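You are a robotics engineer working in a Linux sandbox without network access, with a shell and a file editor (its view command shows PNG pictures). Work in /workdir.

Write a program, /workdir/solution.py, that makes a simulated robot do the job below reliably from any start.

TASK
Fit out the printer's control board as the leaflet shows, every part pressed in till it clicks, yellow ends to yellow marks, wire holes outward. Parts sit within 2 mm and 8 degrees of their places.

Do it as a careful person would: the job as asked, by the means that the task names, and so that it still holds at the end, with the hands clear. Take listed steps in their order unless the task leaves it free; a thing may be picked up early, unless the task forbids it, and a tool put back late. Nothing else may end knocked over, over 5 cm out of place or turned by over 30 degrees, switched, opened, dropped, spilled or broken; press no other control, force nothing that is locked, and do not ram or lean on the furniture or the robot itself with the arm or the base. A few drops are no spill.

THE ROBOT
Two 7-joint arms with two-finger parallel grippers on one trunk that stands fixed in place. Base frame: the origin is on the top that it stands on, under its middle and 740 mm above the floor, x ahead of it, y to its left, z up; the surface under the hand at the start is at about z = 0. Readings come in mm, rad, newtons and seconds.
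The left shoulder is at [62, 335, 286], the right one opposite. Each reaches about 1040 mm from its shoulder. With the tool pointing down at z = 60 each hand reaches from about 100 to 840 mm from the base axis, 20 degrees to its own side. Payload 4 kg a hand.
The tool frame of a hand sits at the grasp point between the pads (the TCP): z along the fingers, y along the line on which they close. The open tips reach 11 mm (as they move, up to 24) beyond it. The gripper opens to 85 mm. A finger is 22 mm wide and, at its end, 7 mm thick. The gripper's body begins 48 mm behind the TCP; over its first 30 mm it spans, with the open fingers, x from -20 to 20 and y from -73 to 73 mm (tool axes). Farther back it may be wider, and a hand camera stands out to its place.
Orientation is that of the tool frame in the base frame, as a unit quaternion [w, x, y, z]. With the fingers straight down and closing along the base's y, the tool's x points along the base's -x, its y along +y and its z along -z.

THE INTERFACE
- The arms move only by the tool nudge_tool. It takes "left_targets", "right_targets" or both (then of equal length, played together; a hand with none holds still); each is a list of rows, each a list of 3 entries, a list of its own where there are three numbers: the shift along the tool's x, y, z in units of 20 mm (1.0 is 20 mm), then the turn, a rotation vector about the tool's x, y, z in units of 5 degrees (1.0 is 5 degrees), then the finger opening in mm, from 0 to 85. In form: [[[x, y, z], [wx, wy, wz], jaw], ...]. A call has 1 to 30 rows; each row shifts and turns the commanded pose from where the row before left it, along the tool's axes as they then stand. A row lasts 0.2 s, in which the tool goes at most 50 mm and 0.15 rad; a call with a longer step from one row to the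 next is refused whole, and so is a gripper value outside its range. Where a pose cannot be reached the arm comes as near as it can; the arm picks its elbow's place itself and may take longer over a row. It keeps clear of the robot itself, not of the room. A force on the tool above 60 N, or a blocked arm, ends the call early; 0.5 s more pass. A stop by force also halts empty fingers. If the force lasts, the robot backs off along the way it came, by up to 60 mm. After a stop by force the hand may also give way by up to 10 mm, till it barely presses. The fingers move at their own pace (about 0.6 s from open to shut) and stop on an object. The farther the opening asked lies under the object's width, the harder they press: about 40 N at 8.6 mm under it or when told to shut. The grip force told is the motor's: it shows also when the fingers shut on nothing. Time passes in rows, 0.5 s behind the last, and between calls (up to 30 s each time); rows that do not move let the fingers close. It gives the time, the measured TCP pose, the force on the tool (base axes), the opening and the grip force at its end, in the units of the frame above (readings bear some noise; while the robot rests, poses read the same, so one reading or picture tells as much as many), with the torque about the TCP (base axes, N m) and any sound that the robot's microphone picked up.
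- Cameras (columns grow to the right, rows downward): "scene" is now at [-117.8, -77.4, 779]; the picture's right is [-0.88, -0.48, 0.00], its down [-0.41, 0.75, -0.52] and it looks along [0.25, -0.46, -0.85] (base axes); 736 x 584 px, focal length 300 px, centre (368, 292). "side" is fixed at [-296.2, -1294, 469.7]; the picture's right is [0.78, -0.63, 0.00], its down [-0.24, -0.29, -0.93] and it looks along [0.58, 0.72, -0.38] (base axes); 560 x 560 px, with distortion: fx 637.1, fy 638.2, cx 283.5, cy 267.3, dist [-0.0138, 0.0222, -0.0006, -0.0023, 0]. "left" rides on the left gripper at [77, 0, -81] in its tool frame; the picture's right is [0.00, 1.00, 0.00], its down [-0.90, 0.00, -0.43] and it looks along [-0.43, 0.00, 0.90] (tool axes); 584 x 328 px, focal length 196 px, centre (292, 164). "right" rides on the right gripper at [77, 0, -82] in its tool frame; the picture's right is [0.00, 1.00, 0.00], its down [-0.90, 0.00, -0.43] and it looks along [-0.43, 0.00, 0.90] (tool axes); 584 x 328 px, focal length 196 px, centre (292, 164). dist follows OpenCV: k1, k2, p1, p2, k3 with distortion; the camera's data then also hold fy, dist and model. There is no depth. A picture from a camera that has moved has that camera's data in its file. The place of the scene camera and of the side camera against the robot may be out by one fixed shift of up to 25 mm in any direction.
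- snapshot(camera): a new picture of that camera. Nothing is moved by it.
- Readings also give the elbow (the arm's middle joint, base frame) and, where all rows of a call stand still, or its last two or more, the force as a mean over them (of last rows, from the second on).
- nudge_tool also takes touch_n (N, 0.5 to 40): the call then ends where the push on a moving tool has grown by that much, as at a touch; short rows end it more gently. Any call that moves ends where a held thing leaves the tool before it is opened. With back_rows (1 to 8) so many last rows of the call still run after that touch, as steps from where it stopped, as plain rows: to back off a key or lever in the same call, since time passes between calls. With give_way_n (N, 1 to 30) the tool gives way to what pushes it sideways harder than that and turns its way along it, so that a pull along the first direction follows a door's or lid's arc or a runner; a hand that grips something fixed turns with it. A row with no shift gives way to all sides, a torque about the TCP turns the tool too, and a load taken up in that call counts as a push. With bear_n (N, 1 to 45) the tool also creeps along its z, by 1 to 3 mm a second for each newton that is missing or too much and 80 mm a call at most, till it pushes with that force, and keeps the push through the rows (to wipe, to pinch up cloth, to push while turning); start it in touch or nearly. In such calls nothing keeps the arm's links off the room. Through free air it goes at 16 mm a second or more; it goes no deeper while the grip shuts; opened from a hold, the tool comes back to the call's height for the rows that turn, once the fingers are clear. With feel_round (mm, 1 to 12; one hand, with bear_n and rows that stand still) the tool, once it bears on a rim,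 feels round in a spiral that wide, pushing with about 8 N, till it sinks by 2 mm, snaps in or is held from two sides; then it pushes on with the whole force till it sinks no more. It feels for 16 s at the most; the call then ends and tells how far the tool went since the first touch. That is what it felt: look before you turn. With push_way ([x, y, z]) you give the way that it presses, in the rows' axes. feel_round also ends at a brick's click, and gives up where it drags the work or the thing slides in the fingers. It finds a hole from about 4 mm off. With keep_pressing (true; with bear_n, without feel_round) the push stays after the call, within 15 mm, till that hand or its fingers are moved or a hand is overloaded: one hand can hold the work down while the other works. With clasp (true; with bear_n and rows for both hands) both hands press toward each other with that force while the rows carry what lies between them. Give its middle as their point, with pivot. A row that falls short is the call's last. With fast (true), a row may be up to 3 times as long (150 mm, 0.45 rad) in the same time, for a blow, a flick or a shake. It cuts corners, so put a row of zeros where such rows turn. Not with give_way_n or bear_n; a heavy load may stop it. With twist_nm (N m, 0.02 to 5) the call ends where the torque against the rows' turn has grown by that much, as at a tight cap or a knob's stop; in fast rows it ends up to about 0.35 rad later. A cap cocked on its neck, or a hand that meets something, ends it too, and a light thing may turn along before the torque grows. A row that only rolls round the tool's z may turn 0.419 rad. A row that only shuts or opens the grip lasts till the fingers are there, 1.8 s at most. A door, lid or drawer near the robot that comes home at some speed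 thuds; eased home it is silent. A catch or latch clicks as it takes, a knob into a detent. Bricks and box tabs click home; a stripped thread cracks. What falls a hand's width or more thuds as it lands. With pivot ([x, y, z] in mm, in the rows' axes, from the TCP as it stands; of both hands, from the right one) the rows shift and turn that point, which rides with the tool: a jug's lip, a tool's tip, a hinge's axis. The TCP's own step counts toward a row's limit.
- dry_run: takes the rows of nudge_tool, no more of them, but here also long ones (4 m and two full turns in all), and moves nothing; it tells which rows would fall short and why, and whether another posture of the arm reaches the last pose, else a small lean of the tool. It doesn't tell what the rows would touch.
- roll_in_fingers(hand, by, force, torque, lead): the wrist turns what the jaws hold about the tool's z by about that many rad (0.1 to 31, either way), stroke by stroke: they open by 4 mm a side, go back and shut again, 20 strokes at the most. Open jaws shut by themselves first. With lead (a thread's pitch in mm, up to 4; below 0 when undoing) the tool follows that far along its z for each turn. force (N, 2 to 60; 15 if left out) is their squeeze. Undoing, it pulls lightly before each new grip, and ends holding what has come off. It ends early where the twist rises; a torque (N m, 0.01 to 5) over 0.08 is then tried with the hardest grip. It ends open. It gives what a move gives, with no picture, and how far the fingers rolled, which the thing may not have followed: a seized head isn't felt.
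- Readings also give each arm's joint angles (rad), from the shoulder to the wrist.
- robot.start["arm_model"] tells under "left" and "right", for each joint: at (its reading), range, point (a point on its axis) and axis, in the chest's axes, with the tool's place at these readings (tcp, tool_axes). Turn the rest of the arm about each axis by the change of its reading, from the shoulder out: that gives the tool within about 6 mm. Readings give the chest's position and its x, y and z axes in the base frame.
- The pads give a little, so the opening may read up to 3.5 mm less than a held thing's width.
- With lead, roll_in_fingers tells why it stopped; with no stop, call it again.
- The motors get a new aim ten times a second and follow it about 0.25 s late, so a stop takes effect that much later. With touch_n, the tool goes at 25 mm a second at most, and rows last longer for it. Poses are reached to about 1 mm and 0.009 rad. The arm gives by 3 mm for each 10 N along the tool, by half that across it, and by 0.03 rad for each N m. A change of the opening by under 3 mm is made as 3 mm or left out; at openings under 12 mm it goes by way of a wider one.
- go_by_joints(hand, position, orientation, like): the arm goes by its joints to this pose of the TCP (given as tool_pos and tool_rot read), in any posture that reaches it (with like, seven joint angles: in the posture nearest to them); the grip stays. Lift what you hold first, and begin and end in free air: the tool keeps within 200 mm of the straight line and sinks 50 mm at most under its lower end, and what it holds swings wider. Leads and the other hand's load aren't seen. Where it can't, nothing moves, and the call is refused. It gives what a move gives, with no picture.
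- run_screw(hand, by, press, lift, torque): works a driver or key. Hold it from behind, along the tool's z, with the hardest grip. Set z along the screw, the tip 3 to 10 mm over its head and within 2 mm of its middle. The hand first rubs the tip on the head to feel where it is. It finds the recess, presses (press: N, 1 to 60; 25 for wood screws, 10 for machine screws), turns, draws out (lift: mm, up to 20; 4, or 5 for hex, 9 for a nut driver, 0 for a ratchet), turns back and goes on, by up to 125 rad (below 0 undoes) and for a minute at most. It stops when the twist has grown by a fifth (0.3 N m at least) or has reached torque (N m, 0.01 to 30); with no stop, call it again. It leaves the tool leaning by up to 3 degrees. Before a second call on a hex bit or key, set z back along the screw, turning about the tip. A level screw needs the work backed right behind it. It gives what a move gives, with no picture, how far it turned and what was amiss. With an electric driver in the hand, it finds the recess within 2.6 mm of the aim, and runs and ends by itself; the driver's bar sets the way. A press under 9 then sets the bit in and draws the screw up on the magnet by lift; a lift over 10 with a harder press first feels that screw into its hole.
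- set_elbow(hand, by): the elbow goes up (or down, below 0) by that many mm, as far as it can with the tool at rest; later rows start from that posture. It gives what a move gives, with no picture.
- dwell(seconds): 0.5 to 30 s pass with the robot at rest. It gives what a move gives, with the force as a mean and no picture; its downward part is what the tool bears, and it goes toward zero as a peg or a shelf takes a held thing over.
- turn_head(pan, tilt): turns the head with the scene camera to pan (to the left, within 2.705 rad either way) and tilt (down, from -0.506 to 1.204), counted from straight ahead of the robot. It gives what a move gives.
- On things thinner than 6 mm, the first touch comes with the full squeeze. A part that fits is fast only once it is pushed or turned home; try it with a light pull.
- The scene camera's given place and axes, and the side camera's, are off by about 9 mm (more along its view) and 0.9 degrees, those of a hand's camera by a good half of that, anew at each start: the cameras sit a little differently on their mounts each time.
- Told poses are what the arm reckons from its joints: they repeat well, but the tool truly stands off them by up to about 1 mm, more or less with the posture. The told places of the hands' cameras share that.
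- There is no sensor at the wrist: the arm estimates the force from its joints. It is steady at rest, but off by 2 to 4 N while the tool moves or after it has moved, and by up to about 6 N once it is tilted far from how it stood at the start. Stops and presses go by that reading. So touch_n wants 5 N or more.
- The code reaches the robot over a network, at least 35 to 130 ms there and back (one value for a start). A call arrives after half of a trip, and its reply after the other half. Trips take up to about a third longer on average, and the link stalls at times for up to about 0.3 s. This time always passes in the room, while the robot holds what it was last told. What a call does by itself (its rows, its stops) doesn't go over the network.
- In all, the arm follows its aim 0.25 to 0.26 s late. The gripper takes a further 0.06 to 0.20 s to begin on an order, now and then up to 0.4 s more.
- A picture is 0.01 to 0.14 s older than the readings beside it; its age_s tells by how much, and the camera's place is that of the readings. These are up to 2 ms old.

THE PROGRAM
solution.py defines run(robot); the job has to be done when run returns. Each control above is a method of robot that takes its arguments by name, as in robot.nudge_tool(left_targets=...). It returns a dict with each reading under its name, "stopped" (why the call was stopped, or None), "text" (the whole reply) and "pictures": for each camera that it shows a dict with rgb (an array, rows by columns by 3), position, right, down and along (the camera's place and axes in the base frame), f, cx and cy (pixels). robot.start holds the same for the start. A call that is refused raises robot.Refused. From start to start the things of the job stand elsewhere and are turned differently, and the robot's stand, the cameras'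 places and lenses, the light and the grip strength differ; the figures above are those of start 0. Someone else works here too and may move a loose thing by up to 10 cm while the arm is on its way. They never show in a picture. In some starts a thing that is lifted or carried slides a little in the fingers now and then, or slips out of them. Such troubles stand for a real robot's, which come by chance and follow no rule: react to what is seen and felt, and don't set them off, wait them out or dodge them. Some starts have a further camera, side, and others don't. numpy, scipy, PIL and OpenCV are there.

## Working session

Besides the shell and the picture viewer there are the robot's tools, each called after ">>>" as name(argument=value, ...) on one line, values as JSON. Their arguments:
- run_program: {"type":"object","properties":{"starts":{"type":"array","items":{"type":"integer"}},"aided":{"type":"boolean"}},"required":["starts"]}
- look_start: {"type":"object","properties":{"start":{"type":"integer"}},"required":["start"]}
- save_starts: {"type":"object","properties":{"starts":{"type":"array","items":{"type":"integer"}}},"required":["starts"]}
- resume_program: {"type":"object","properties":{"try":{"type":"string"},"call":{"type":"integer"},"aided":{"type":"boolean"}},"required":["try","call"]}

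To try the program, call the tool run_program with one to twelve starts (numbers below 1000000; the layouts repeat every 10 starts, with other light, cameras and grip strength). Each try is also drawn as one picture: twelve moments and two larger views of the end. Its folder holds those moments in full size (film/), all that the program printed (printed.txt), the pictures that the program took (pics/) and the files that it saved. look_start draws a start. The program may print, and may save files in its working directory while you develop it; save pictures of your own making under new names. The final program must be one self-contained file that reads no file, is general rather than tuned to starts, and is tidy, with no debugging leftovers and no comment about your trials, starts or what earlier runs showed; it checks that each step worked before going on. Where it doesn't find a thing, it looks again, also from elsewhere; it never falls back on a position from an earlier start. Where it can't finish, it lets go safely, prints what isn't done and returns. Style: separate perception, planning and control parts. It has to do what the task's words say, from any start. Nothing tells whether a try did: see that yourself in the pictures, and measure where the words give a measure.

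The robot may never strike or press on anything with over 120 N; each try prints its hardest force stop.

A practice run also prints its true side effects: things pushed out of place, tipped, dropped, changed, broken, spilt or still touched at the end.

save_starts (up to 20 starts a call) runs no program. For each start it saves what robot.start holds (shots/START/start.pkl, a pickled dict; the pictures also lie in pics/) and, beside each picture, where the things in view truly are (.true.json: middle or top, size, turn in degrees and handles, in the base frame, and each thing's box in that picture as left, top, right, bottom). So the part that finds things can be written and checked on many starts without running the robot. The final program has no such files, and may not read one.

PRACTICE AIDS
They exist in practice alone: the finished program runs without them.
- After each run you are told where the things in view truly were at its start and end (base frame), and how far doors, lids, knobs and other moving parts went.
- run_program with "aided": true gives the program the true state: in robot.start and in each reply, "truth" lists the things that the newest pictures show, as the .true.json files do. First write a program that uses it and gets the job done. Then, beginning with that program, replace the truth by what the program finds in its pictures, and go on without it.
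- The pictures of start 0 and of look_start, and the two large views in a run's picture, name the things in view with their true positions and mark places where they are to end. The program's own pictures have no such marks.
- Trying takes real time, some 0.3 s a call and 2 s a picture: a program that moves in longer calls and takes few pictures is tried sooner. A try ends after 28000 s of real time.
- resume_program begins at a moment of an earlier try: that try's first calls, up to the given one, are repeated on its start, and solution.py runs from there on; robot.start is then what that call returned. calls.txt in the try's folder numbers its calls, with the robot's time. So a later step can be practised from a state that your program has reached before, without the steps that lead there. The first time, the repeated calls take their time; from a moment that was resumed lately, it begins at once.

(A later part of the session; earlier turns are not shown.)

>>> run_program(starts=[82,83,85,86,87,102,103,104,105,106,107,108], aided=true)

```text
start 82: the program ran to its end; ended at 1852 s after 1018 calls; force stops 0; side effects: none; picture: runs/040_start82/film.png
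truly, at the start (base frame, mm): stepper driver middle [373.0, -98.0, 7.0], turned 26.0 degrees; stepper driver middle [372.0, -69.0, 7.0], turned -14.0 degrees; stepper driver middle [130.0, -297.0, 11.0], turned -73.0 degrees; stepper driver middle [346.0, -282.0, 11.0], turned -130.0 degrees; extruder driver middle [126.0, 142.0, 7.0], turned 161.0 degrees; blade fuse middle [148.0, -395.0, 3.0], turned 29.0 degrees; blade fuse middle [127.0, -42.0, 3.0], turned -173.0 degrees; blade fuse middle [96.0, -395.0, 3.0], turned 143.0 degrees; wide terminal block middle [98.0, -122.0, 7.0], turned 68.0 degrees; wide terminal block middle [450.0, -563.0, 7.0], turned -34.0 degrees; narrow terminal block middle [389.0, -181.0, 6.0], turned 104.0 degrees; narrow terminal block middle [355.0, -655.0, 6.0], turned 152.0 degrees; plug-in relay middle [133.0, -190.0, 8.0], turned 79.0 degrees; radio module middle [160.0, -656.0, 8.0], turned 46.0 degrees; fan bridge middle [334.0, -499.0, 20.0], turned -90.0 degrees; leaflet middle [555.0, -186.0, 133.0], turned -100.0 degrees
truly, at the end (base frame, mm): stepper driver middle [281.0, -310.0, 40.0], turned -90.0 degrees; stepper driver middle [281.0, -220.0, 40.0], turned -91.0 degrees; stepper driver middle [281.0, -280.0, 40.0], turned -90.0 degrees; stepper driver middle [281.0, -250.0, 40.0], turned -91.0 degrees; extruder driver middle [281.0, -340.0, 40.0], turned -91.0 degrees; blade fuse middle [241.0, -202.0, 38.0], turned 90.0 degrees; blade fuse middle [241.0, -226.0, 38.0], turned 90.0 degrees; blade fuse middle [241.0, -250.0, 38.0], turned 90.0 degrees; wide terminal block middle [197.0, -214.0, 39.0], turned -90.0 degrees; wide terminal block middle [197.0, -258.0, 39.0], turned -91.0 degrees; narrow terminal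 block middle [197.0, -302.0, 39.0], turned -90.0 degrees; narrow terminal block middle [197.0, -342.0, 39.0], turned -90.0 degrees; plug-in relay middle [239.0, -310.0, 39.0], turned -90.0 degrees; radio module middle [241.0, -350.0, 37.0], turned -90.0 degrees; fan bridge middle [281.0, -280.0, 46.0], turned 90.0 degrees; fan duct middle [305.0, 771.0, 7.0], turned -90.0 degrees
All parts are fitted.
real 2 troubles 1699s cpu 262s sim 1852s views 197 calls 1018 mem 413

start 83: the program ran to its end; ended at 2061 s after 1088 calls; force stops 0; side effects: none; picture: runs/040_start83/film.png
truly, at the start (base frame, mm): stepper driver middle [65.0, -97.0, 7.0], turned 60.0 degrees; stepper driver middle [399.0, -196.0, 7.0], turned 65.0 degrees; stepper driver middle [349.0, -132.0, 11.0], turned 84.0 degrees; stepper driver middle [78.0, -144.0, 11.0], turned 159.0 degrees; extruder driver middle [100.0, 106.0, 7.0], turned -18.0 degrees; blade fuse middle [361.0, -349.0, 3.0], turned 127.0 degrees; blade fuse middle [337.0, -35.0, 3.0], turned 133.0 degrees; wide terminal block middle [222.0, -58.0, 10.0], turned 151.0 degrees; wide terminal block middle [299.0, -343.0, 7.0], turned -35.0 degrees; narrow terminal block middle [387.0, 7.0, 6.0], turned -88.0 degrees; narrow terminal block middle [354.0, -287.0, 6.0], turned -6.0 degrees; plug-in relay middle [106.0, -208.0, 8.0], turned 90.0 degrees; radio module middle [62.0, -198.0, 8.0], turned -70.0 degrees; fan bridge middle [319.0, -482.0, 16.0], turned 89.0 degrees; thing middle [524.0, -620.0, 83.0], turned 90.0 degrees; leaflet middle [538.0, -89.0, 133.0], turned -85.0 degrees
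truly, at the end (base frame, mm): stepper driver middle [281.0, -120.0, 40.0], turned -90.0 degrees; stepper driver middle [281.0, -180.0, 40.0], turned -90.0 degrees; stepper driver middle [281.0, -150.0, 40.0], turned -90.0 degrees; stepper driver middle [281.0, -210.0, 40.0], turned -90.0 degrees; extruder driver middle [281.0, -240.0, 40.0], turned -89.0 degrees; blade fuse middle [241.0, -102.0, 38.0], turned 90.0 degrees; blade fuse middle [241.0, -126.0, 38.0], turned 90.0 degrees; blade fuse middle [241.0, -150.0, 38.0], turned 90.0 degrees; wide terminal block middle [197.0, -114.0, 39.0], turned -89.0 degrees; wide terminal block middle [197.0, -158.0, 39.0], turned -90.0 degrees; narrow terminal block middle [197.0, -202.0, 39.0], turned -90.0 degrees; narrow terminal block middle [197.0, -242.0, 39.0], turned -91.0 degrees; plug-in relay middle [239.0, -210.0, 39.0], turned 90.0 degrees; radio module middle [241.0, -250.0, 37.0], turned -89.0 degrees; fan bridge middle [281.0, -180.0, 46.0], turned 90.0 degrees; broken fan middle [305.0, 600.0, 8.0], turned -102.0 degrees
All parts are fitted.
real 1 troubles 1769s cpu 273s sim 2061s views 208 calls 1088 mem 424

start 85: the program ran to its end; ended at 1784 s after 1028 calls; force stops 0; side effects: none; picture: runs/040_start85/film.png
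truly, at the start (base frame, mm): stepper driver middle [88.0, -97.0, 7.0], turned -170.0 degrees; stepper driver middle [141.0, -421.0, 15.0], turned 41.0 degrees; stepper driver middle [63.0, -581.0, 11.0], turned 127.0 degrees; stepper driver middle [39.0, -777.0, 11.0], turned -99.0 degrees; extruder driver middle [-13.0, -227.0, 7.0], turned 139.0 degrees; blade fuse middle [277.0, -384.0, 3.0], turned 17.0 degrees; blade fuse middle [27.0, -169.0, 3.0], turned 122.0 degrees; blade fuse middle [29.0, -821.0, 3.0], turned 142.0 degrees; wide terminal block middle [306.0, -585.0, 7.0], turned -86.0 degrees; wide terminal block middle [75.0, -702.0, 7.0], turned -127.0 degrees; narrow terminal block middle [-16.0, -365.0, 6.0], turned -20.0 degrees; narrow terminal block middle [269.0, -791.0, 6.0], turned 111.0 degrees; plug-in relay middle [320.0, -397.0, 8.0], turned 175.0 degrees; radio module middle [57.0, -513.0, 8.0], turned -116.0 degrees; fan bridge middle [320.0, -797.0, 16.0], turned 90.0 degrees; thing middle [505.0, -70.0, 83.0], turned 90.0 degrees
truly, at the end (base frame, mm): stepper driver middle [231.0, -470.0, 40.0], turned -90.0 degrees; stepper driver middle [231.0, -560.0, 40.0], turned -90.0 degrees; stepper driver middle [231.0, -530.0, 40.0], turned -90.0 degrees; stepper driver middle [231.0, -500.0, 40.0], turned -90.0 degrees; blade fuse middle [191.0, -452.0, 38.0], turned -90.0 degrees; blade fuse middle [191.0, -476.0, 38.0], turned -90.0 degrees; blade fuse middle [191.0, -500.0, 38.0], turned -90.0 degrees; wide terminal block middle [147.0, -464.0, 39.0], turned -90.0 degrees; wide terminal block middle [147.0, -508.0, 39.0], turned -90.0 degrees; narrow terminal block middle [147.0, -592.0, 39.0], turned -90.0 degrees; narrow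 terminal block middle [147.0, -552.0, 39.0], turned -90.0 degrees; plug-in relay middle [189.0, -560.0, 39.0], turned -90.0 degrees; radio module middle [191.0, -600.0, 36.0], turned -90.0 degrees; fan bridge middle [231.0, -530.0, 46.0], turned 90.0 degrees; parts holder middle [170.0, -770.0, 7.0], turned -90.0 degrees
All parts are fitted.
real 0 troubles 1699s cpu 265s sim 1784s views 206 calls 1028 mem 433

start 86: the program ran to its end; ended at 1890 s after 1015 calls; force stops 0; side effects: none; picture: runs/040_start86/film.png
truly, at the start (base frame, mm): stepper driver middle [239.0, -309.0, 7.0], turned 153.0 degrees; stepper driver middle [54.0, -410.0, 7.0], turned 51.0 degrees; stepper driver middle [52.0, -470.0, 11.0], turned 41.0 degrees; stepper driver middle [346.0, -506.0, 11.0], turned -74.0 degrees; extruder driver middle [272.0, -255.0, 7.0], turned -98.0 degrees; blade fuse middle [64.0, -521.0, 3.0], turned 17.0 degrees; blade fuse middle [306.0, -630.0, 3.0], turned 50.0 degrees; blade fuse middle [203.0, -652.0, 6.0], turned -70.0 degrees; wide terminal block middle [299.0, -418.0, 7.0], turned 137.0 degrees; wide terminal block middle [41.0, -746.0, 7.0], turned -100.0 degrees; narrow terminal block middle [4.0, -570.0, 6.0], turned -2.0 degrees; narrow terminal block middle [19.0, -667.0, 6.0], turned -91.0 degrees; plug-in relay middle [279.0, -490.0, 8.0], turned -84.0 degrees; radio module middle [270.0, -584.0, 12.0], turned 165.0 degrees; fan bridge middle [320.0, -752.0, 16.0], turned -85.0 degrees; thing middle [505.0, -70.0, 83.0], turned 90.0 degrees
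truly, at the end (base frame, mm): stepper driver middle [231.0, -530.0, 40.0], turned -90.0 degrees; stepper driver middle [231.0, -470.0, 40.0], turned -90.0 degrees; stepper driver middle [231.0, -560.0, 40.0], turned -90.0 degrees; stepper driver middle [231.0, -500.0, 40.0], turned -90.0 degrees; extruder driver middle [231.0, -590.0, 40.0], turned -90.0 degrees; blade fuse middle [191.0, -452.0, 38.0], turned -90.0 degrees; blade fuse middle [191.0, -476.0, 38.0], turned -90.0 degrees; blade fuse middle [191.0, -500.0, 38.0], turned -90.0 degrees; wide terminal block middle [147.0, -508.0, 39.0], turned -90.0 degrees; wide terminal block middle [147.0, -464.0, 39.0], turned -90.0 degrees; narrow terminal block middle [147.0, -592.0, 39.0], turned -91.0 degrees; narrow terminal block middle [147.0, -552.0, 39.0], turned -90.0 degrees; plug-in relay middle [189.0, -560.0, 39.0], turned -90.0 degrees; radio module middle [191.0, -600.0, 36.0], turned -90.0 degrees; fan bridge middle [231.0, -530.0, 46.0], turned 90.0 degrees; parts holder middle [170.0, -770.0, 7.0], turned -90.0 degrees
All parts are fitted.
real 2 troubles 1733s cpu 267s sim 1890s views 209 calls 1015 mem 430

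start 87: the program ran to its end; ended at 1792 s after 1000 calls; force stops 0; side effects: none; picture: runs/040_start87/film.png
truly, at the start (base frame, mm): stepper driver middle [106.0, 161.0, 7.0], turned -85.0 degrees; stepper driver middle [398.0, 41.0, 7.0], turned 85.0 degrees; stepper driver middle [326.0, -113.0, 11.0], turned 131.0 degrees; stepper driver middle [439.0, -415.0, 11.0], turned -122.0 degrees; extruder driver middle [109.0, 2.0, 7.0], turned 119.0 degrees; blade fuse middle [299.0, -465.0, 3.0], turned 92.0 degrees; blade fuse middle [147.0, -167.0, 3.0], turned -135.0 degrees; blade fuse middle [375.0, -451.0, 3.0], turned 93.0 degrees; wide terminal block middle [395.0, -123.0, 7.0], turned -136.0 degrees; wide terminal block middle [105.0, -210.0, 7.0], turned 154.0 degrees; narrow terminal block middle [329.0, 102.0, 6.0], turned -55.0 degrees; narrow terminal block middle [355.0, -174.0, 6.0], turned -107.0 degrees; plug-in relay middle [93.0, 45.0, 8.0], turned -19.0 degrees; radio module middle [389.0, -334.0, 8.0], turned -31.0 degrees; fan bridge middle [43.0, -482.0, 16.0], turned -93.0 degrees; thing middle [525.0, -620.0, 83.0], turned 90.0 degrees
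truly, at the end (base frame, mm): stepper driver middle [281.0, -180.0, 40.0], turned -90.0 degrees; stepper driver middle [281.0, -210.0, 40.0], turned -90.0 degrees; stepper driver middle [281.0, -150.0, 40.0], turned -91.0 degrees; stepper driver middle [281.0, -120.0, 40.0], turned -91.0 degrees; extruder driver middle [281.0, -240.0, 40.0], turned -91.0 degrees; blade fuse middle [241.0, -102.0, 38.0], turned 90.0 degrees; blade fuse middle [241.0, -126.0, 38.0], turned 90.0 degrees; blade fuse middle [241.0, -150.0, 38.0], turned 90.0 degrees; wide terminal block middle [197.0, -114.0, 39.0], turned -90.0 degrees; wide terminal block middle [197.0, -158.0, 39.0], turned -90.0 degrees; narrow terminal block middle [197.0, -202.0, 39.0], turned -90.0 degrees; narrow terminal block middle [197.0, -242.0, 39.0], turned -89.0 degrees; plug-in relay middle [239.0, -210.0, 39.0], turned 89.0 degrees; radio module middle [241.0, -250.0, 36.0], turned -90.0 degrees; fan bridge middle [281.0, -180.0, 46.0], turned -90.0 degrees
All parts are fitted.
real 0 troubles 1687s cpu 270s sim 1792s views 193 calls 1000 mem 399

start 102: the program ran to its end; ended at 1893 s after 982 calls; force stops 0; side effects: none; picture: runs/040_start102/film.png
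truly, at the start (base frame, mm): stepper driver middle [373.0, -98.0, 7.0], turned 26.0 degrees; stepper driver middle [372.0, -69.0, 7.0], turned -14.0 degrees; stepper driver middle [130.0, -297.0, 11.0], turned -73.0 degrees; stepper driver middle [346.0, -282.0, 11.0], turned -130.0 degrees; extruder driver middle [126.0, 142.0, 7.0], turned 161.0 degrees; blade fuse middle [148.0, -395.0, 3.0], turned 29.0 degrees; blade fuse middle [127.0, -42.0, 3.0], turned -173.0 degrees; blade fuse middle [96.0, -395.0, 3.0], turned 143.0 degrees; wide terminal block middle [98.0, -122.0, 7.0], turned 68.0 degrees; wide terminal block middle [450.0, -563.0, 7.0], turned -34.0 degrees; narrow terminal block middle [389.0, -181.0, 6.0], turned 104.0 degrees; narrow terminal block middle [355.0, -655.0, 6.0], turned 152.0 degrees; plug-in relay middle [133.0, -190.0, 8.0], turned 79.0 degrees; radio module middle [160.0, -656.0, 8.0], turned 46.0 degrees; fan bridge middle [334.0, -499.0, 20.0], turned -90.0 degrees; leaflet middle [555.0, -186.0, 133.0], turned -100.0 degrees
truly, at the end (base frame, mm): stepper driver middle [281.0, -280.0, 40.0], turned -90.0 degrees; stepper driver middle [281.0, -310.0, 40.0], turned -91.0 degrees; stepper driver middle [281.0, -250.0, 40.0], turned -90.0 degrees; stepper driver middle [281.0, -220.0, 40.0], turned -91.0 degrees; extruder driver middle [281.0, -340.0, 40.0], turned -90.0 degrees; blade fuse middle [241.0, -202.0, 38.0], turned 90.0 degrees; blade fuse middle [241.0, -226.0, 38.0], turned 90.0 degrees; blade fuse middle [241.0, -250.0, 38.0], turned 90.0 degrees; wide terminal block middle [197.0, -214.0, 39.0], turned -90.0 degrees; wide terminal block middle [197.0, -258.0, 39.0], turned -90.0 degrees; narrow terminal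 block middle [197.0, -302.0, 39.0], turned -91.0 degrees; narrow terminal block middle [197.0, -342.0, 39.0], turned -89.0 degrees; plug-in relay middle [239.0, -310.0, 39.0], turned 92.0 degrees; radio module middle [241.0, -350.0, 37.0], turned -90.0 degrees; fan bridge middle [281.0, -280.0, 46.0], turned 90.0 degrees; parts holder middle [220.0, -520.0, 7.0], turned -90.0 degrees
All parts are fitted.
real 0 troubles 1737s cpu 268s sim 1893s views 193 calls 982 mem 426

start 103: the program ran to its end; ended at 2232 s after 1145 calls; force stops 0; side effects: none; picture: runs/040_start103/film.png
truly, at the start (base frame, mm): stepper driver middle [65.0, -97.0, 7.0], turned 60.0 degrees; stepper driver middle [399.0, -196.0, 7.0], turned 65.0 degrees; stepper driver middle [349.0, -131.0, 11.0], turned 84.0 degrees; stepper driver middle [78.0, -144.0, 11.0], turned 159.0 degrees; extruder driver middle [100.0, 106.0, 7.0], turned -18.0 degrees; blade fuse middle [361.0, -349.0, 3.0], turned 127.0 degrees; blade fuse middle [337.0, -35.0, 3.0], turned 133.0 degrees; wide terminal block middle [222.0, -58.0, 10.0], turned 151.0 degrees; wide terminal block middle [299.0, -343.0, 7.0], turned -35.0 degrees; narrow terminal block middle [387.0, 7.0, 6.0], turned -88.0 degrees; narrow terminal block middle [354.0, -287.0, 6.0], turned -6.0 degrees; plug-in relay middle [106.0, -208.0, 8.0], turned 90.0 degrees; radio module middle [62.0, -198.0, 8.0], turned -70.0 degrees; fan bridge middle [319.0, -482.0, 16.0], turned 89.0 degrees; leaflet middle [538.0, -89.0, 133.0], turned -85.0 degrees; thing middle [525.0, -620.0, 83.0], turned 90.0 degrees
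truly, at the end (base frame, mm): stepper driver middle [281.0, -120.0, 40.0], turned -91.0 degrees; stepper driver middle [281.0, -180.0, 40.0], turned -91.0 degrees; stepper driver middle [281.0, -150.0, 40.0], turned -91.0 degrees; stepper driver middle [281.0, -210.0, 40.0], turned -90.0 degrees; extruder driver middle [281.0, -240.0, 40.0], turned -89.0 degrees; blade fuse middle [241.0, -102.0, 38.0], turned 90.0 degrees; blade fuse middle [241.0, -126.0, 38.0], turned 90.0 degrees; blade fuse middle [241.0, -150.0, 38.0], turned 90.0 degrees; wide terminal block middle [197.0, -114.0, 39.0], turned -90.0 degrees; wide terminal block middle [197.0, -158.0, 39.0], turned -90.0 degrees; narrow terminal block middle [197.0, -202.0, 39.0], turned -90.0 degrees; narrow terminal block middle [197.0, -242.0, 39.0], turned -90.0 degrees; plug-in relay middle [239.0, -210.0, 39.0], turned 89.0 degrees; radio module middle [241.0, -250.0, 36.0], turned -90.0 degrees; fan bridge middle [281.0, -180.0, 46.0], turned -90.0 degrees
All parts are fitted.
real 2 troubles 1848s cpu 292s sim 2232s views 219 calls 1145 mem 372

start 104: the program ran to its end; ended at 2061 s after 1140 calls; force stops 0; side effects: none; picture: runs/040_start104/film.png
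truly, at the start (base frame, mm): stepper driver middle [185.0, -63.0, 13.0], turned 72.0 degrees; stepper driver middle [289.0, 10.0, 7.0], turned 148.0 degrees; stepper driver middle [81.0, -32.0, 11.0], turned 149.0 degrees; stepper driver middle [316.0, -261.0, 15.0], turned 115.0 degrees; extruder driver middle [312.0, 124.0, 7.0], turned -70.0 degrees; blade fuse middle [351.0, -561.0, 3.0], turned -81.0 degrees; blade fuse middle [373.0, 136.0, 3.0], turned -115.0 degrees; blade fuse middle [220.0, -543.0, 3.0], turned -169.0 degrees; wide terminal block middle [360.0, -193.0, 7.0], turned -138.0 degrees; wide terminal block middle [172.0, -570.0, 7.0], turned 66.0 degrees; narrow terminal block middle [321.0, 200.0, 6.0], turned 175.0 degrees; narrow terminal block middle [362.0, -291.0, 6.0], turned 155.0 degrees; plug-in relay middle [103.0, 136.0, 8.0], turned -55.0 degrees; radio module middle [140.0, -112.0, 8.0], turned -90.0 degrees; fan bridge middle [360.0, -428.0, 16.0], turned 75.0 degrees; leaflet middle [498.0, -106.0, 133.0], turned -91.0 degrees
truly, at the end (base frame, mm): stepper driver middle [281.0, -150.0, 40.0], turned -90.0 degrees; stepper driver middle [281.0, -180.0, 40.0], turned -91.0 degrees; stepper driver middle [281.0, -120.0, 40.0], turned -90.0 degrees; stepper driver middle [281.0, -210.0, 40.0], turned -89.0 degrees; extruder driver middle [281.0, -240.0, 40.0], turned -90.0 degrees; blade fuse middle [241.0, -102.0, 38.0], turned 90.0 degrees; blade fuse middle [241.0, -126.0, 38.0], turned 90.0 degrees; blade fuse middle [241.0, -150.0, 38.0], turned 90.0 degrees; wide terminal block middle [197.0, -158.0, 39.0], turned -90.0 degrees; wide terminal block middle [197.0, -114.0, 39.0], turned -90.0 degrees; narrow terminal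 block middle [197.0, -242.0, 39.0], turned -90.0 degrees; narrow terminal block middle [197.0, -202.0, 39.0], turned -90.0 degrees; plug-in relay middle [239.0, -210.0, 39.0], turned 91.0 degrees; radio module middle [241.0, -250.0, 36.0], turned -90.0 degrees; fan bridge middle [281.0, -180.0, 46.0], turned -90.0 degrees; new fan middle [205.0, 600.0, 8.0], turned -82.0 degrees
All parts are fitted.
real 3 troubles 1851s cpu 322s sim 2061s views 228 calls 1140 mem 416

start 105: the program ran to its end; ended at 1902 s after 1060 calls; force stops 0; side effects: none; picture: runs/040_start105/film.png
truly, at the start (base frame, mm): stepper driver middle [88.0, -97.0, 7.0], turned -170.0 degrees; stepper driver middle [141.0, -421.0, 15.0], turned 41.0 degrees; stepper driver middle [62.0, -581.0, 11.0], turned 127.0 degrees; stepper driver middle [39.0, -777.0, 11.0], turned -99.0 degrees; extruder driver middle [-13.0, -227.0, 7.0], turned 139.0 degrees; blade fuse middle [277.0, -384.0, 3.0], turned 17.0 degrees; blade fuse middle [27.0, -169.0, 3.0], turned 122.0 degrees; blade fuse middle [28.0, -821.0, 3.0], turned 142.0 degrees; wide terminal block middle [306.0, -585.0, 7.0], turned -86.0 degrees; wide terminal block middle [74.0, -702.0, 7.0], turned -127.0 degrees; narrow terminal block middle [-16.0, -365.0, 6.0], turned -20.0 degrees; narrow terminal block middle [269.0, -791.0, 6.0], turned 111.0 degrees; plug-in relay middle [320.0, -398.0, 8.0], turned 175.0 degrees; radio module middle [57.0, -513.0, 8.0], turned -116.0 degrees; fan bridge middle [320.0, -797.0, 16.0], turned 90.0 degrees; thing middle [505.0, -70.0, 83.0], turned 90.0 degrees
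truly, at the end (base frame, mm): stepper driver middle [231.0, -500.0, 40.0], turned -90.0 degrees; stepper driver middle [231.0, -560.0, 40.0], turned -90.0 degrees; stepper driver middle [231.0, -530.0, 40.0], turned -90.0 degrees; stepper driver middle [231.0, -470.0, 40.0], turned -90.0 degrees; blade fuse middle [191.0, -452.0, 38.0], turned -90.0 degrees; blade fuse middle [191.0, -476.0, 38.0], turned -90.0 degrees; blade fuse middle [191.0, -500.0, 38.0], turned -90.0 degrees; wide terminal block middle [147.0, -508.0, 39.0], turned -90.0 degrees; wide terminal block middle [147.0, -464.0, 39.0], turned -90.0 degrees; narrow terminal block middle [147.0, -592.0, 39.0], turned -90.0 degrees; narrow terminal block middle [147.0, -552.0, 39.0], turned -90.0 degrees; plug-in relay middle [189.0, -560.0, 39.0], turned -90.0 degrees; radio module middle [191.0, -600.0, 36.0], turned -90.0 degrees; fan bridge middle [231.0, -530.0, 46.0], turned 90.0 degrees; parts holder middle [170.0, -770.0, 7.0], turned -90.0 degrees
All parts are fitted.
real 1 troubles 1754s cpu 268s sim 1902s views 208 calls 1060 mem 412

start 106: the program ran to its end; ended at 1707 s after 960 calls; force stops 0; side effects: none; picture: runs/040_start106/film.png
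truly, at the start (base frame, mm): stepper driver middle [239.0, -309.0, 7.0], turned 153.0 degrees; stepper driver middle [53.0, -410.0, 7.0], turned 51.0 degrees; stepper driver middle [52.0, -470.0, 11.0], turned 41.0 degrees; stepper driver middle [346.0, -506.0, 11.0], turned -74.0 degrees; extruder driver middle [272.0, -255.0, 7.0], turned -98.0 degrees; blade fuse middle [63.0, -521.0, 3.0], turned 17.0 degrees; blade fuse middle [306.0, -630.0, 3.0], turned 50.0 degrees; blade fuse middle [203.0, -652.0, 6.0], turned -70.0 degrees; wide terminal block middle [299.0, -418.0, 7.0], turned 137.0 degrees; wide terminal block middle [40.0, -746.0, 7.0], turned -100.0 degrees; narrow terminal block middle [4.0, -570.0, 6.0], turned -2.0 degrees; narrow terminal block middle [19.0, -667.0, 6.0], turned -91.0 degrees; plug-in relay middle [279.0, -490.0, 8.0], turned -84.0 degrees; radio module middle [270.0, -584.0, 12.0], turned 165.0 degrees; fan bridge middle [320.0, -752.0, 16.0], turned -85.0 degrees; thing middle [505.0, -70.0, 83.0], turned 90.0 degrees
truly, at the end (base frame, mm): stepper driver middle [231.0, -560.0, 40.0], turned -90.0 degrees; stepper driver middle [231.0, -470.0, 40.0], turned -90.0 degrees; stepper driver middle [231.0, -500.0, 40.0], turned -90.0 degrees; stepper driver middle [231.0, -530.0, 40.0], turned -90.0 degrees; extruder driver middle [231.0, -590.0, 40.0], turned -90.0 degrees; blade fuse middle [191.0, -452.0, 38.0], turned -90.0 degrees; blade fuse middle [191.0, -476.0, 38.0], turned -90.0 degrees; blade fuse middle [191.0, -500.0, 38.0], turned -90.0 degrees; wide terminal block middle [147.0, -508.0, 39.0], turned -89.0 degrees; wide terminal block middle [147.0, -464.0, 39.0], turned -91.0 degrees; narrow terminal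 block middle [147.0, -552.0, 39.0], turned -89.0 degrees; narrow terminal block middle [147.0, -592.0, 39.0], turned -90.0 degrees; plug-in relay middle [189.0, -560.0, 39.0], turned -90.0 degrees; radio module middle [191.0, -600.0, 37.0], turned -91.0 degrees; fan bridge middle [231.0, -530.0, 46.0], turned 90.0 degrees; parts holder middle [170.0, -770.0, 7.0], turned -90.0 degrees
All parts are fitted.
real 0 troubles 1603s cpu 257s sim 1707s views 194 calls 960 mem 452

start 107: the program ran to its end; ended at 1864 s after 1005 calls; force stops 0; side effects: none; picture: runs/040_start107/film.png
truly, at the start (base frame, mm): stepper driver middle [106.0, 161.0, 7.0], turned -85.0 degrees; stepper driver middle [398.0, 40.0, 7.0], turned 85.0 degrees; stepper driver middle [326.0, -113.0, 11.0], turned 131.0 degrees; stepper driver middle [439.0, -415.0, 11.0], turned -122.0 degrees; extruder driver middle [109.0, 2.0, 7.0], turned 119.0 degrees; blade fuse middle [298.0, -466.0, 3.0], turned 92.0 degrees; blade fuse middle [147.0, -167.0, 3.0], turned -135.0 degrees; blade fuse middle [375.0, -451.0, 3.0], turned 93.0 degrees; wide terminal block middle [394.0, -123.0, 7.0], turned -136.0 degrees; wide terminal block middle [105.0, -210.0, 7.0], turned 154.0 degrees; narrow terminal block middle [329.0, 102.0, 6.0], turned -55.0 degrees; narrow terminal block middle [355.0, -174.0, 6.0], turned -107.0 degrees; plug-in relay middle [93.0, 45.0, 8.0], turned -19.0 degrees; radio module middle [389.0, -334.0, 8.0], turned -31.0 degrees; fan bridge middle [43.0, -482.0, 16.0], turned -93.0 degrees; leaflet middle [549.0, -145.0, 133.0], turned -96.0 degrees
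truly, at the end (base frame, mm): stepper driver middle [281.0, -210.0, 40.0], turned -91.0 degrees; stepper driver middle [281.0, -150.0, 40.0], turned -91.0 degrees; stepper driver middle [281.0, -120.0, 40.0], turned -91.0 degrees; stepper driver middle [281.0, -180.0, 40.0], turned -91.0 degrees; extruder driver middle [281.0, -240.0, 40.0], turned -90.0 degrees; blade fuse middle [241.0, -102.0, 38.0], turned 90.0 degrees; blade fuse middle [241.0, -126.0, 38.0], turned 90.0 degrees; blade fuse middle [241.0, -150.0, 38.0], turned 90.0 degrees; wide terminal block middle [197.0, -114.0, 39.0], turned -89.0 degrees; wide terminal block middle [197.0, -158.0, 39.0], turned -89.0 degrees; narrow terminal block middle [197.0, -202.0, 39.0], turned -89.0 degrees; narrow terminal block middle [197.0, -242.0, 39.0], turned -90.0 degrees; plug-in relay middle [239.0, -210.0, 39.0], turned 90.0 degrees; radio module middle [241.0, -250.0, 36.0], turned -90.0 degrees; fan bridge middle [281.0, -180.0, 46.0], turned -90.0 degrees; new fan middle [205.0, 600.0, 8.0], turned -82.0 degrees
All parts are fitted.
real 0 troubles 1643s cpu 246s sim 1864s views 183 calls 1005 mem 382

start 108: the program ran to its end; ended at 2133 s after 1119 calls; force stops 0; side effects: none; picture: runs/040_start108/film.png
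truly, at the start (base frame, mm): stepper driver middle [355.0, -41.0, 7.0], turned 164.0 degrees; stepper driver middle [134.0, -71.0, 7.0], turned 16.0 degrees; stepper driver middle [206.0, -311.0, 11.0], turned -170.0 degrees; stepper driver middle [117.0, -147.0, 11.0], turned -22.0 degrees; extruder driver middle [112.0, -222.0, 7.0], turned -85.0 degrees; blade fuse middle [380.0, -485.0, 3.0], turned 90.0 degrees; blade fuse middle [303.0, -70.0, 11.0], turned 176.0 degrees; blade fuse middle [350.0, -167.0, 3.0], turned 79.0 degrees; wide terminal block middle [405.0, -190.0, 7.0], turned -110.0 degrees; wide terminal block middle [395.0, -340.0, 7.0], turned -104.0 degrees; narrow terminal block middle [129.0, -265.0, 6.0], turned -10.0 degrees; narrow terminal block middle [141.0, -385.0, 6.0], turned -74.0 degrees; plug-in relay middle [131.0, 171.0, 8.0], turned 29.0 degrees; radio module middle [336.0, -287.0, 8.0], turned 90.0 degrees; fan bridge middle [307.0, -430.0, 20.0], turned -85.0 degrees; thing middle [524.0, -620.0, 83.0], turned 90.0 degrees
truly, at the end (base frame, mm): stepper driver middle [281.0, -180.0, 40.0], turned -89.0 degrees; stepper driver middle [281.0, -210.0, 40.0], turned -91.0 degrees; stepper driver middle [281.0, -150.0, 40.0], turned -89.0 degrees; stepper driver middle [281.0, -120.0, 40.0], turned -89.0 degrees; extruder driver middle [281.0, -240.0, 40.0], turned -90.0 degrees; blade fuse middle [241.0, -102.0, 38.0], turned 90.0 degrees; blade fuse middle [241.0, -126.0, 38.0], turned 90.0 degrees; blade fuse middle [241.0, -150.0, 38.0], turned 90.0 degrees; wide terminal block middle [197.0, -158.0, 39.0], turned -91.0 degrees; wide terminal block middle [197.0, -114.0, 39.0], turned -90.0 degrees; narrow terminal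 block middle [197.0, -242.0, 39.0], turned -89.0 degrees; narrow terminal block middle [197.0, -202.0, 39.0], turned -90.0 degrees; plug-in relay middle [239.0, -210.0, 39.0], turned -90.0 degrees; radio module middle [241.0, -250.0, 36.0], turned -90.0 degrees; fan bridge middle [281.0, -180.0, 46.0], turned 90.0 degrees; new fan middle [205.0, 600.0, 8.0], turned -82.0 degrees
All parts are fitted.
real 1 troubles 1856s cpu 302s sim 2133s views 215 calls 1119 mem 407
```

```bash
cd /workdir; grep -H "!!!" runs/040_*/log.txt | grep -v "All parts\|real " | cut -c1-200; grep -l "hardest press of base" runs/040*/log.txt; grep -H "SEAT.*extruder" runs/040_start{85,105}/log.txt | cut -c1-260
```

```text
runs/040_start103/log.txt:!!! Z2: the stepper driver no longer lies as it was seen
runs/040_start103/log.txt:!!! RELAY: the relay did not click in
runs/040_start104/log.txt:!!! E: the extruder driver did not click in
runs/040_start104/log.txt:!!! RELAY: the right hand lost its part
runs/040_start104/log.txt:!!! FAN: the narrow terminal block did not click in
runs/040_start105/log.txt:!!! Y: the stepper driver no longer lies as it was seen
runs/040_start108/log.txt:!!! RADIO: the fingers did not close rightly on the radio module
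runs/040_start82/log.txt:!!! Z1: the stepper driver no longer lies as it was seen
runs/040_start82/log.txt:!!! X: the stepper driver no longer lies as it was seen
runs/040_start83/log.txt:!!! Z2: the stepper driver no longer lies as it was seen
runs/040_start86/log.txt:!!! Y: the stepper driver no longer lies as it was seen
runs/040_start86/log.txt:!!! FANS: the right hand lost its part
runs/040_start85/log.txt:  SEAT d073_seat extruder [90, 91] expl 0.33 [(0.6, 3.7, 1.0), (1.4, 3.7, 1.01), (0.1, 180.0, 1.09)] 0.3s TRUE extruder driver d[-0.  -0.3  0.9] yaw-90.0 tilt0
runs/040_start105/log.txt:  SEAT d076_seat extruder [91, 92] expl 0.70 [(0.7, 1.2, 1.0), (1.1, 1.9, 1.01), (0.1, 179.7, 1.53)] 0.3s TRUE extruder driver d[-0.3  0.   0.9] yaw-90.0 tilt0
```

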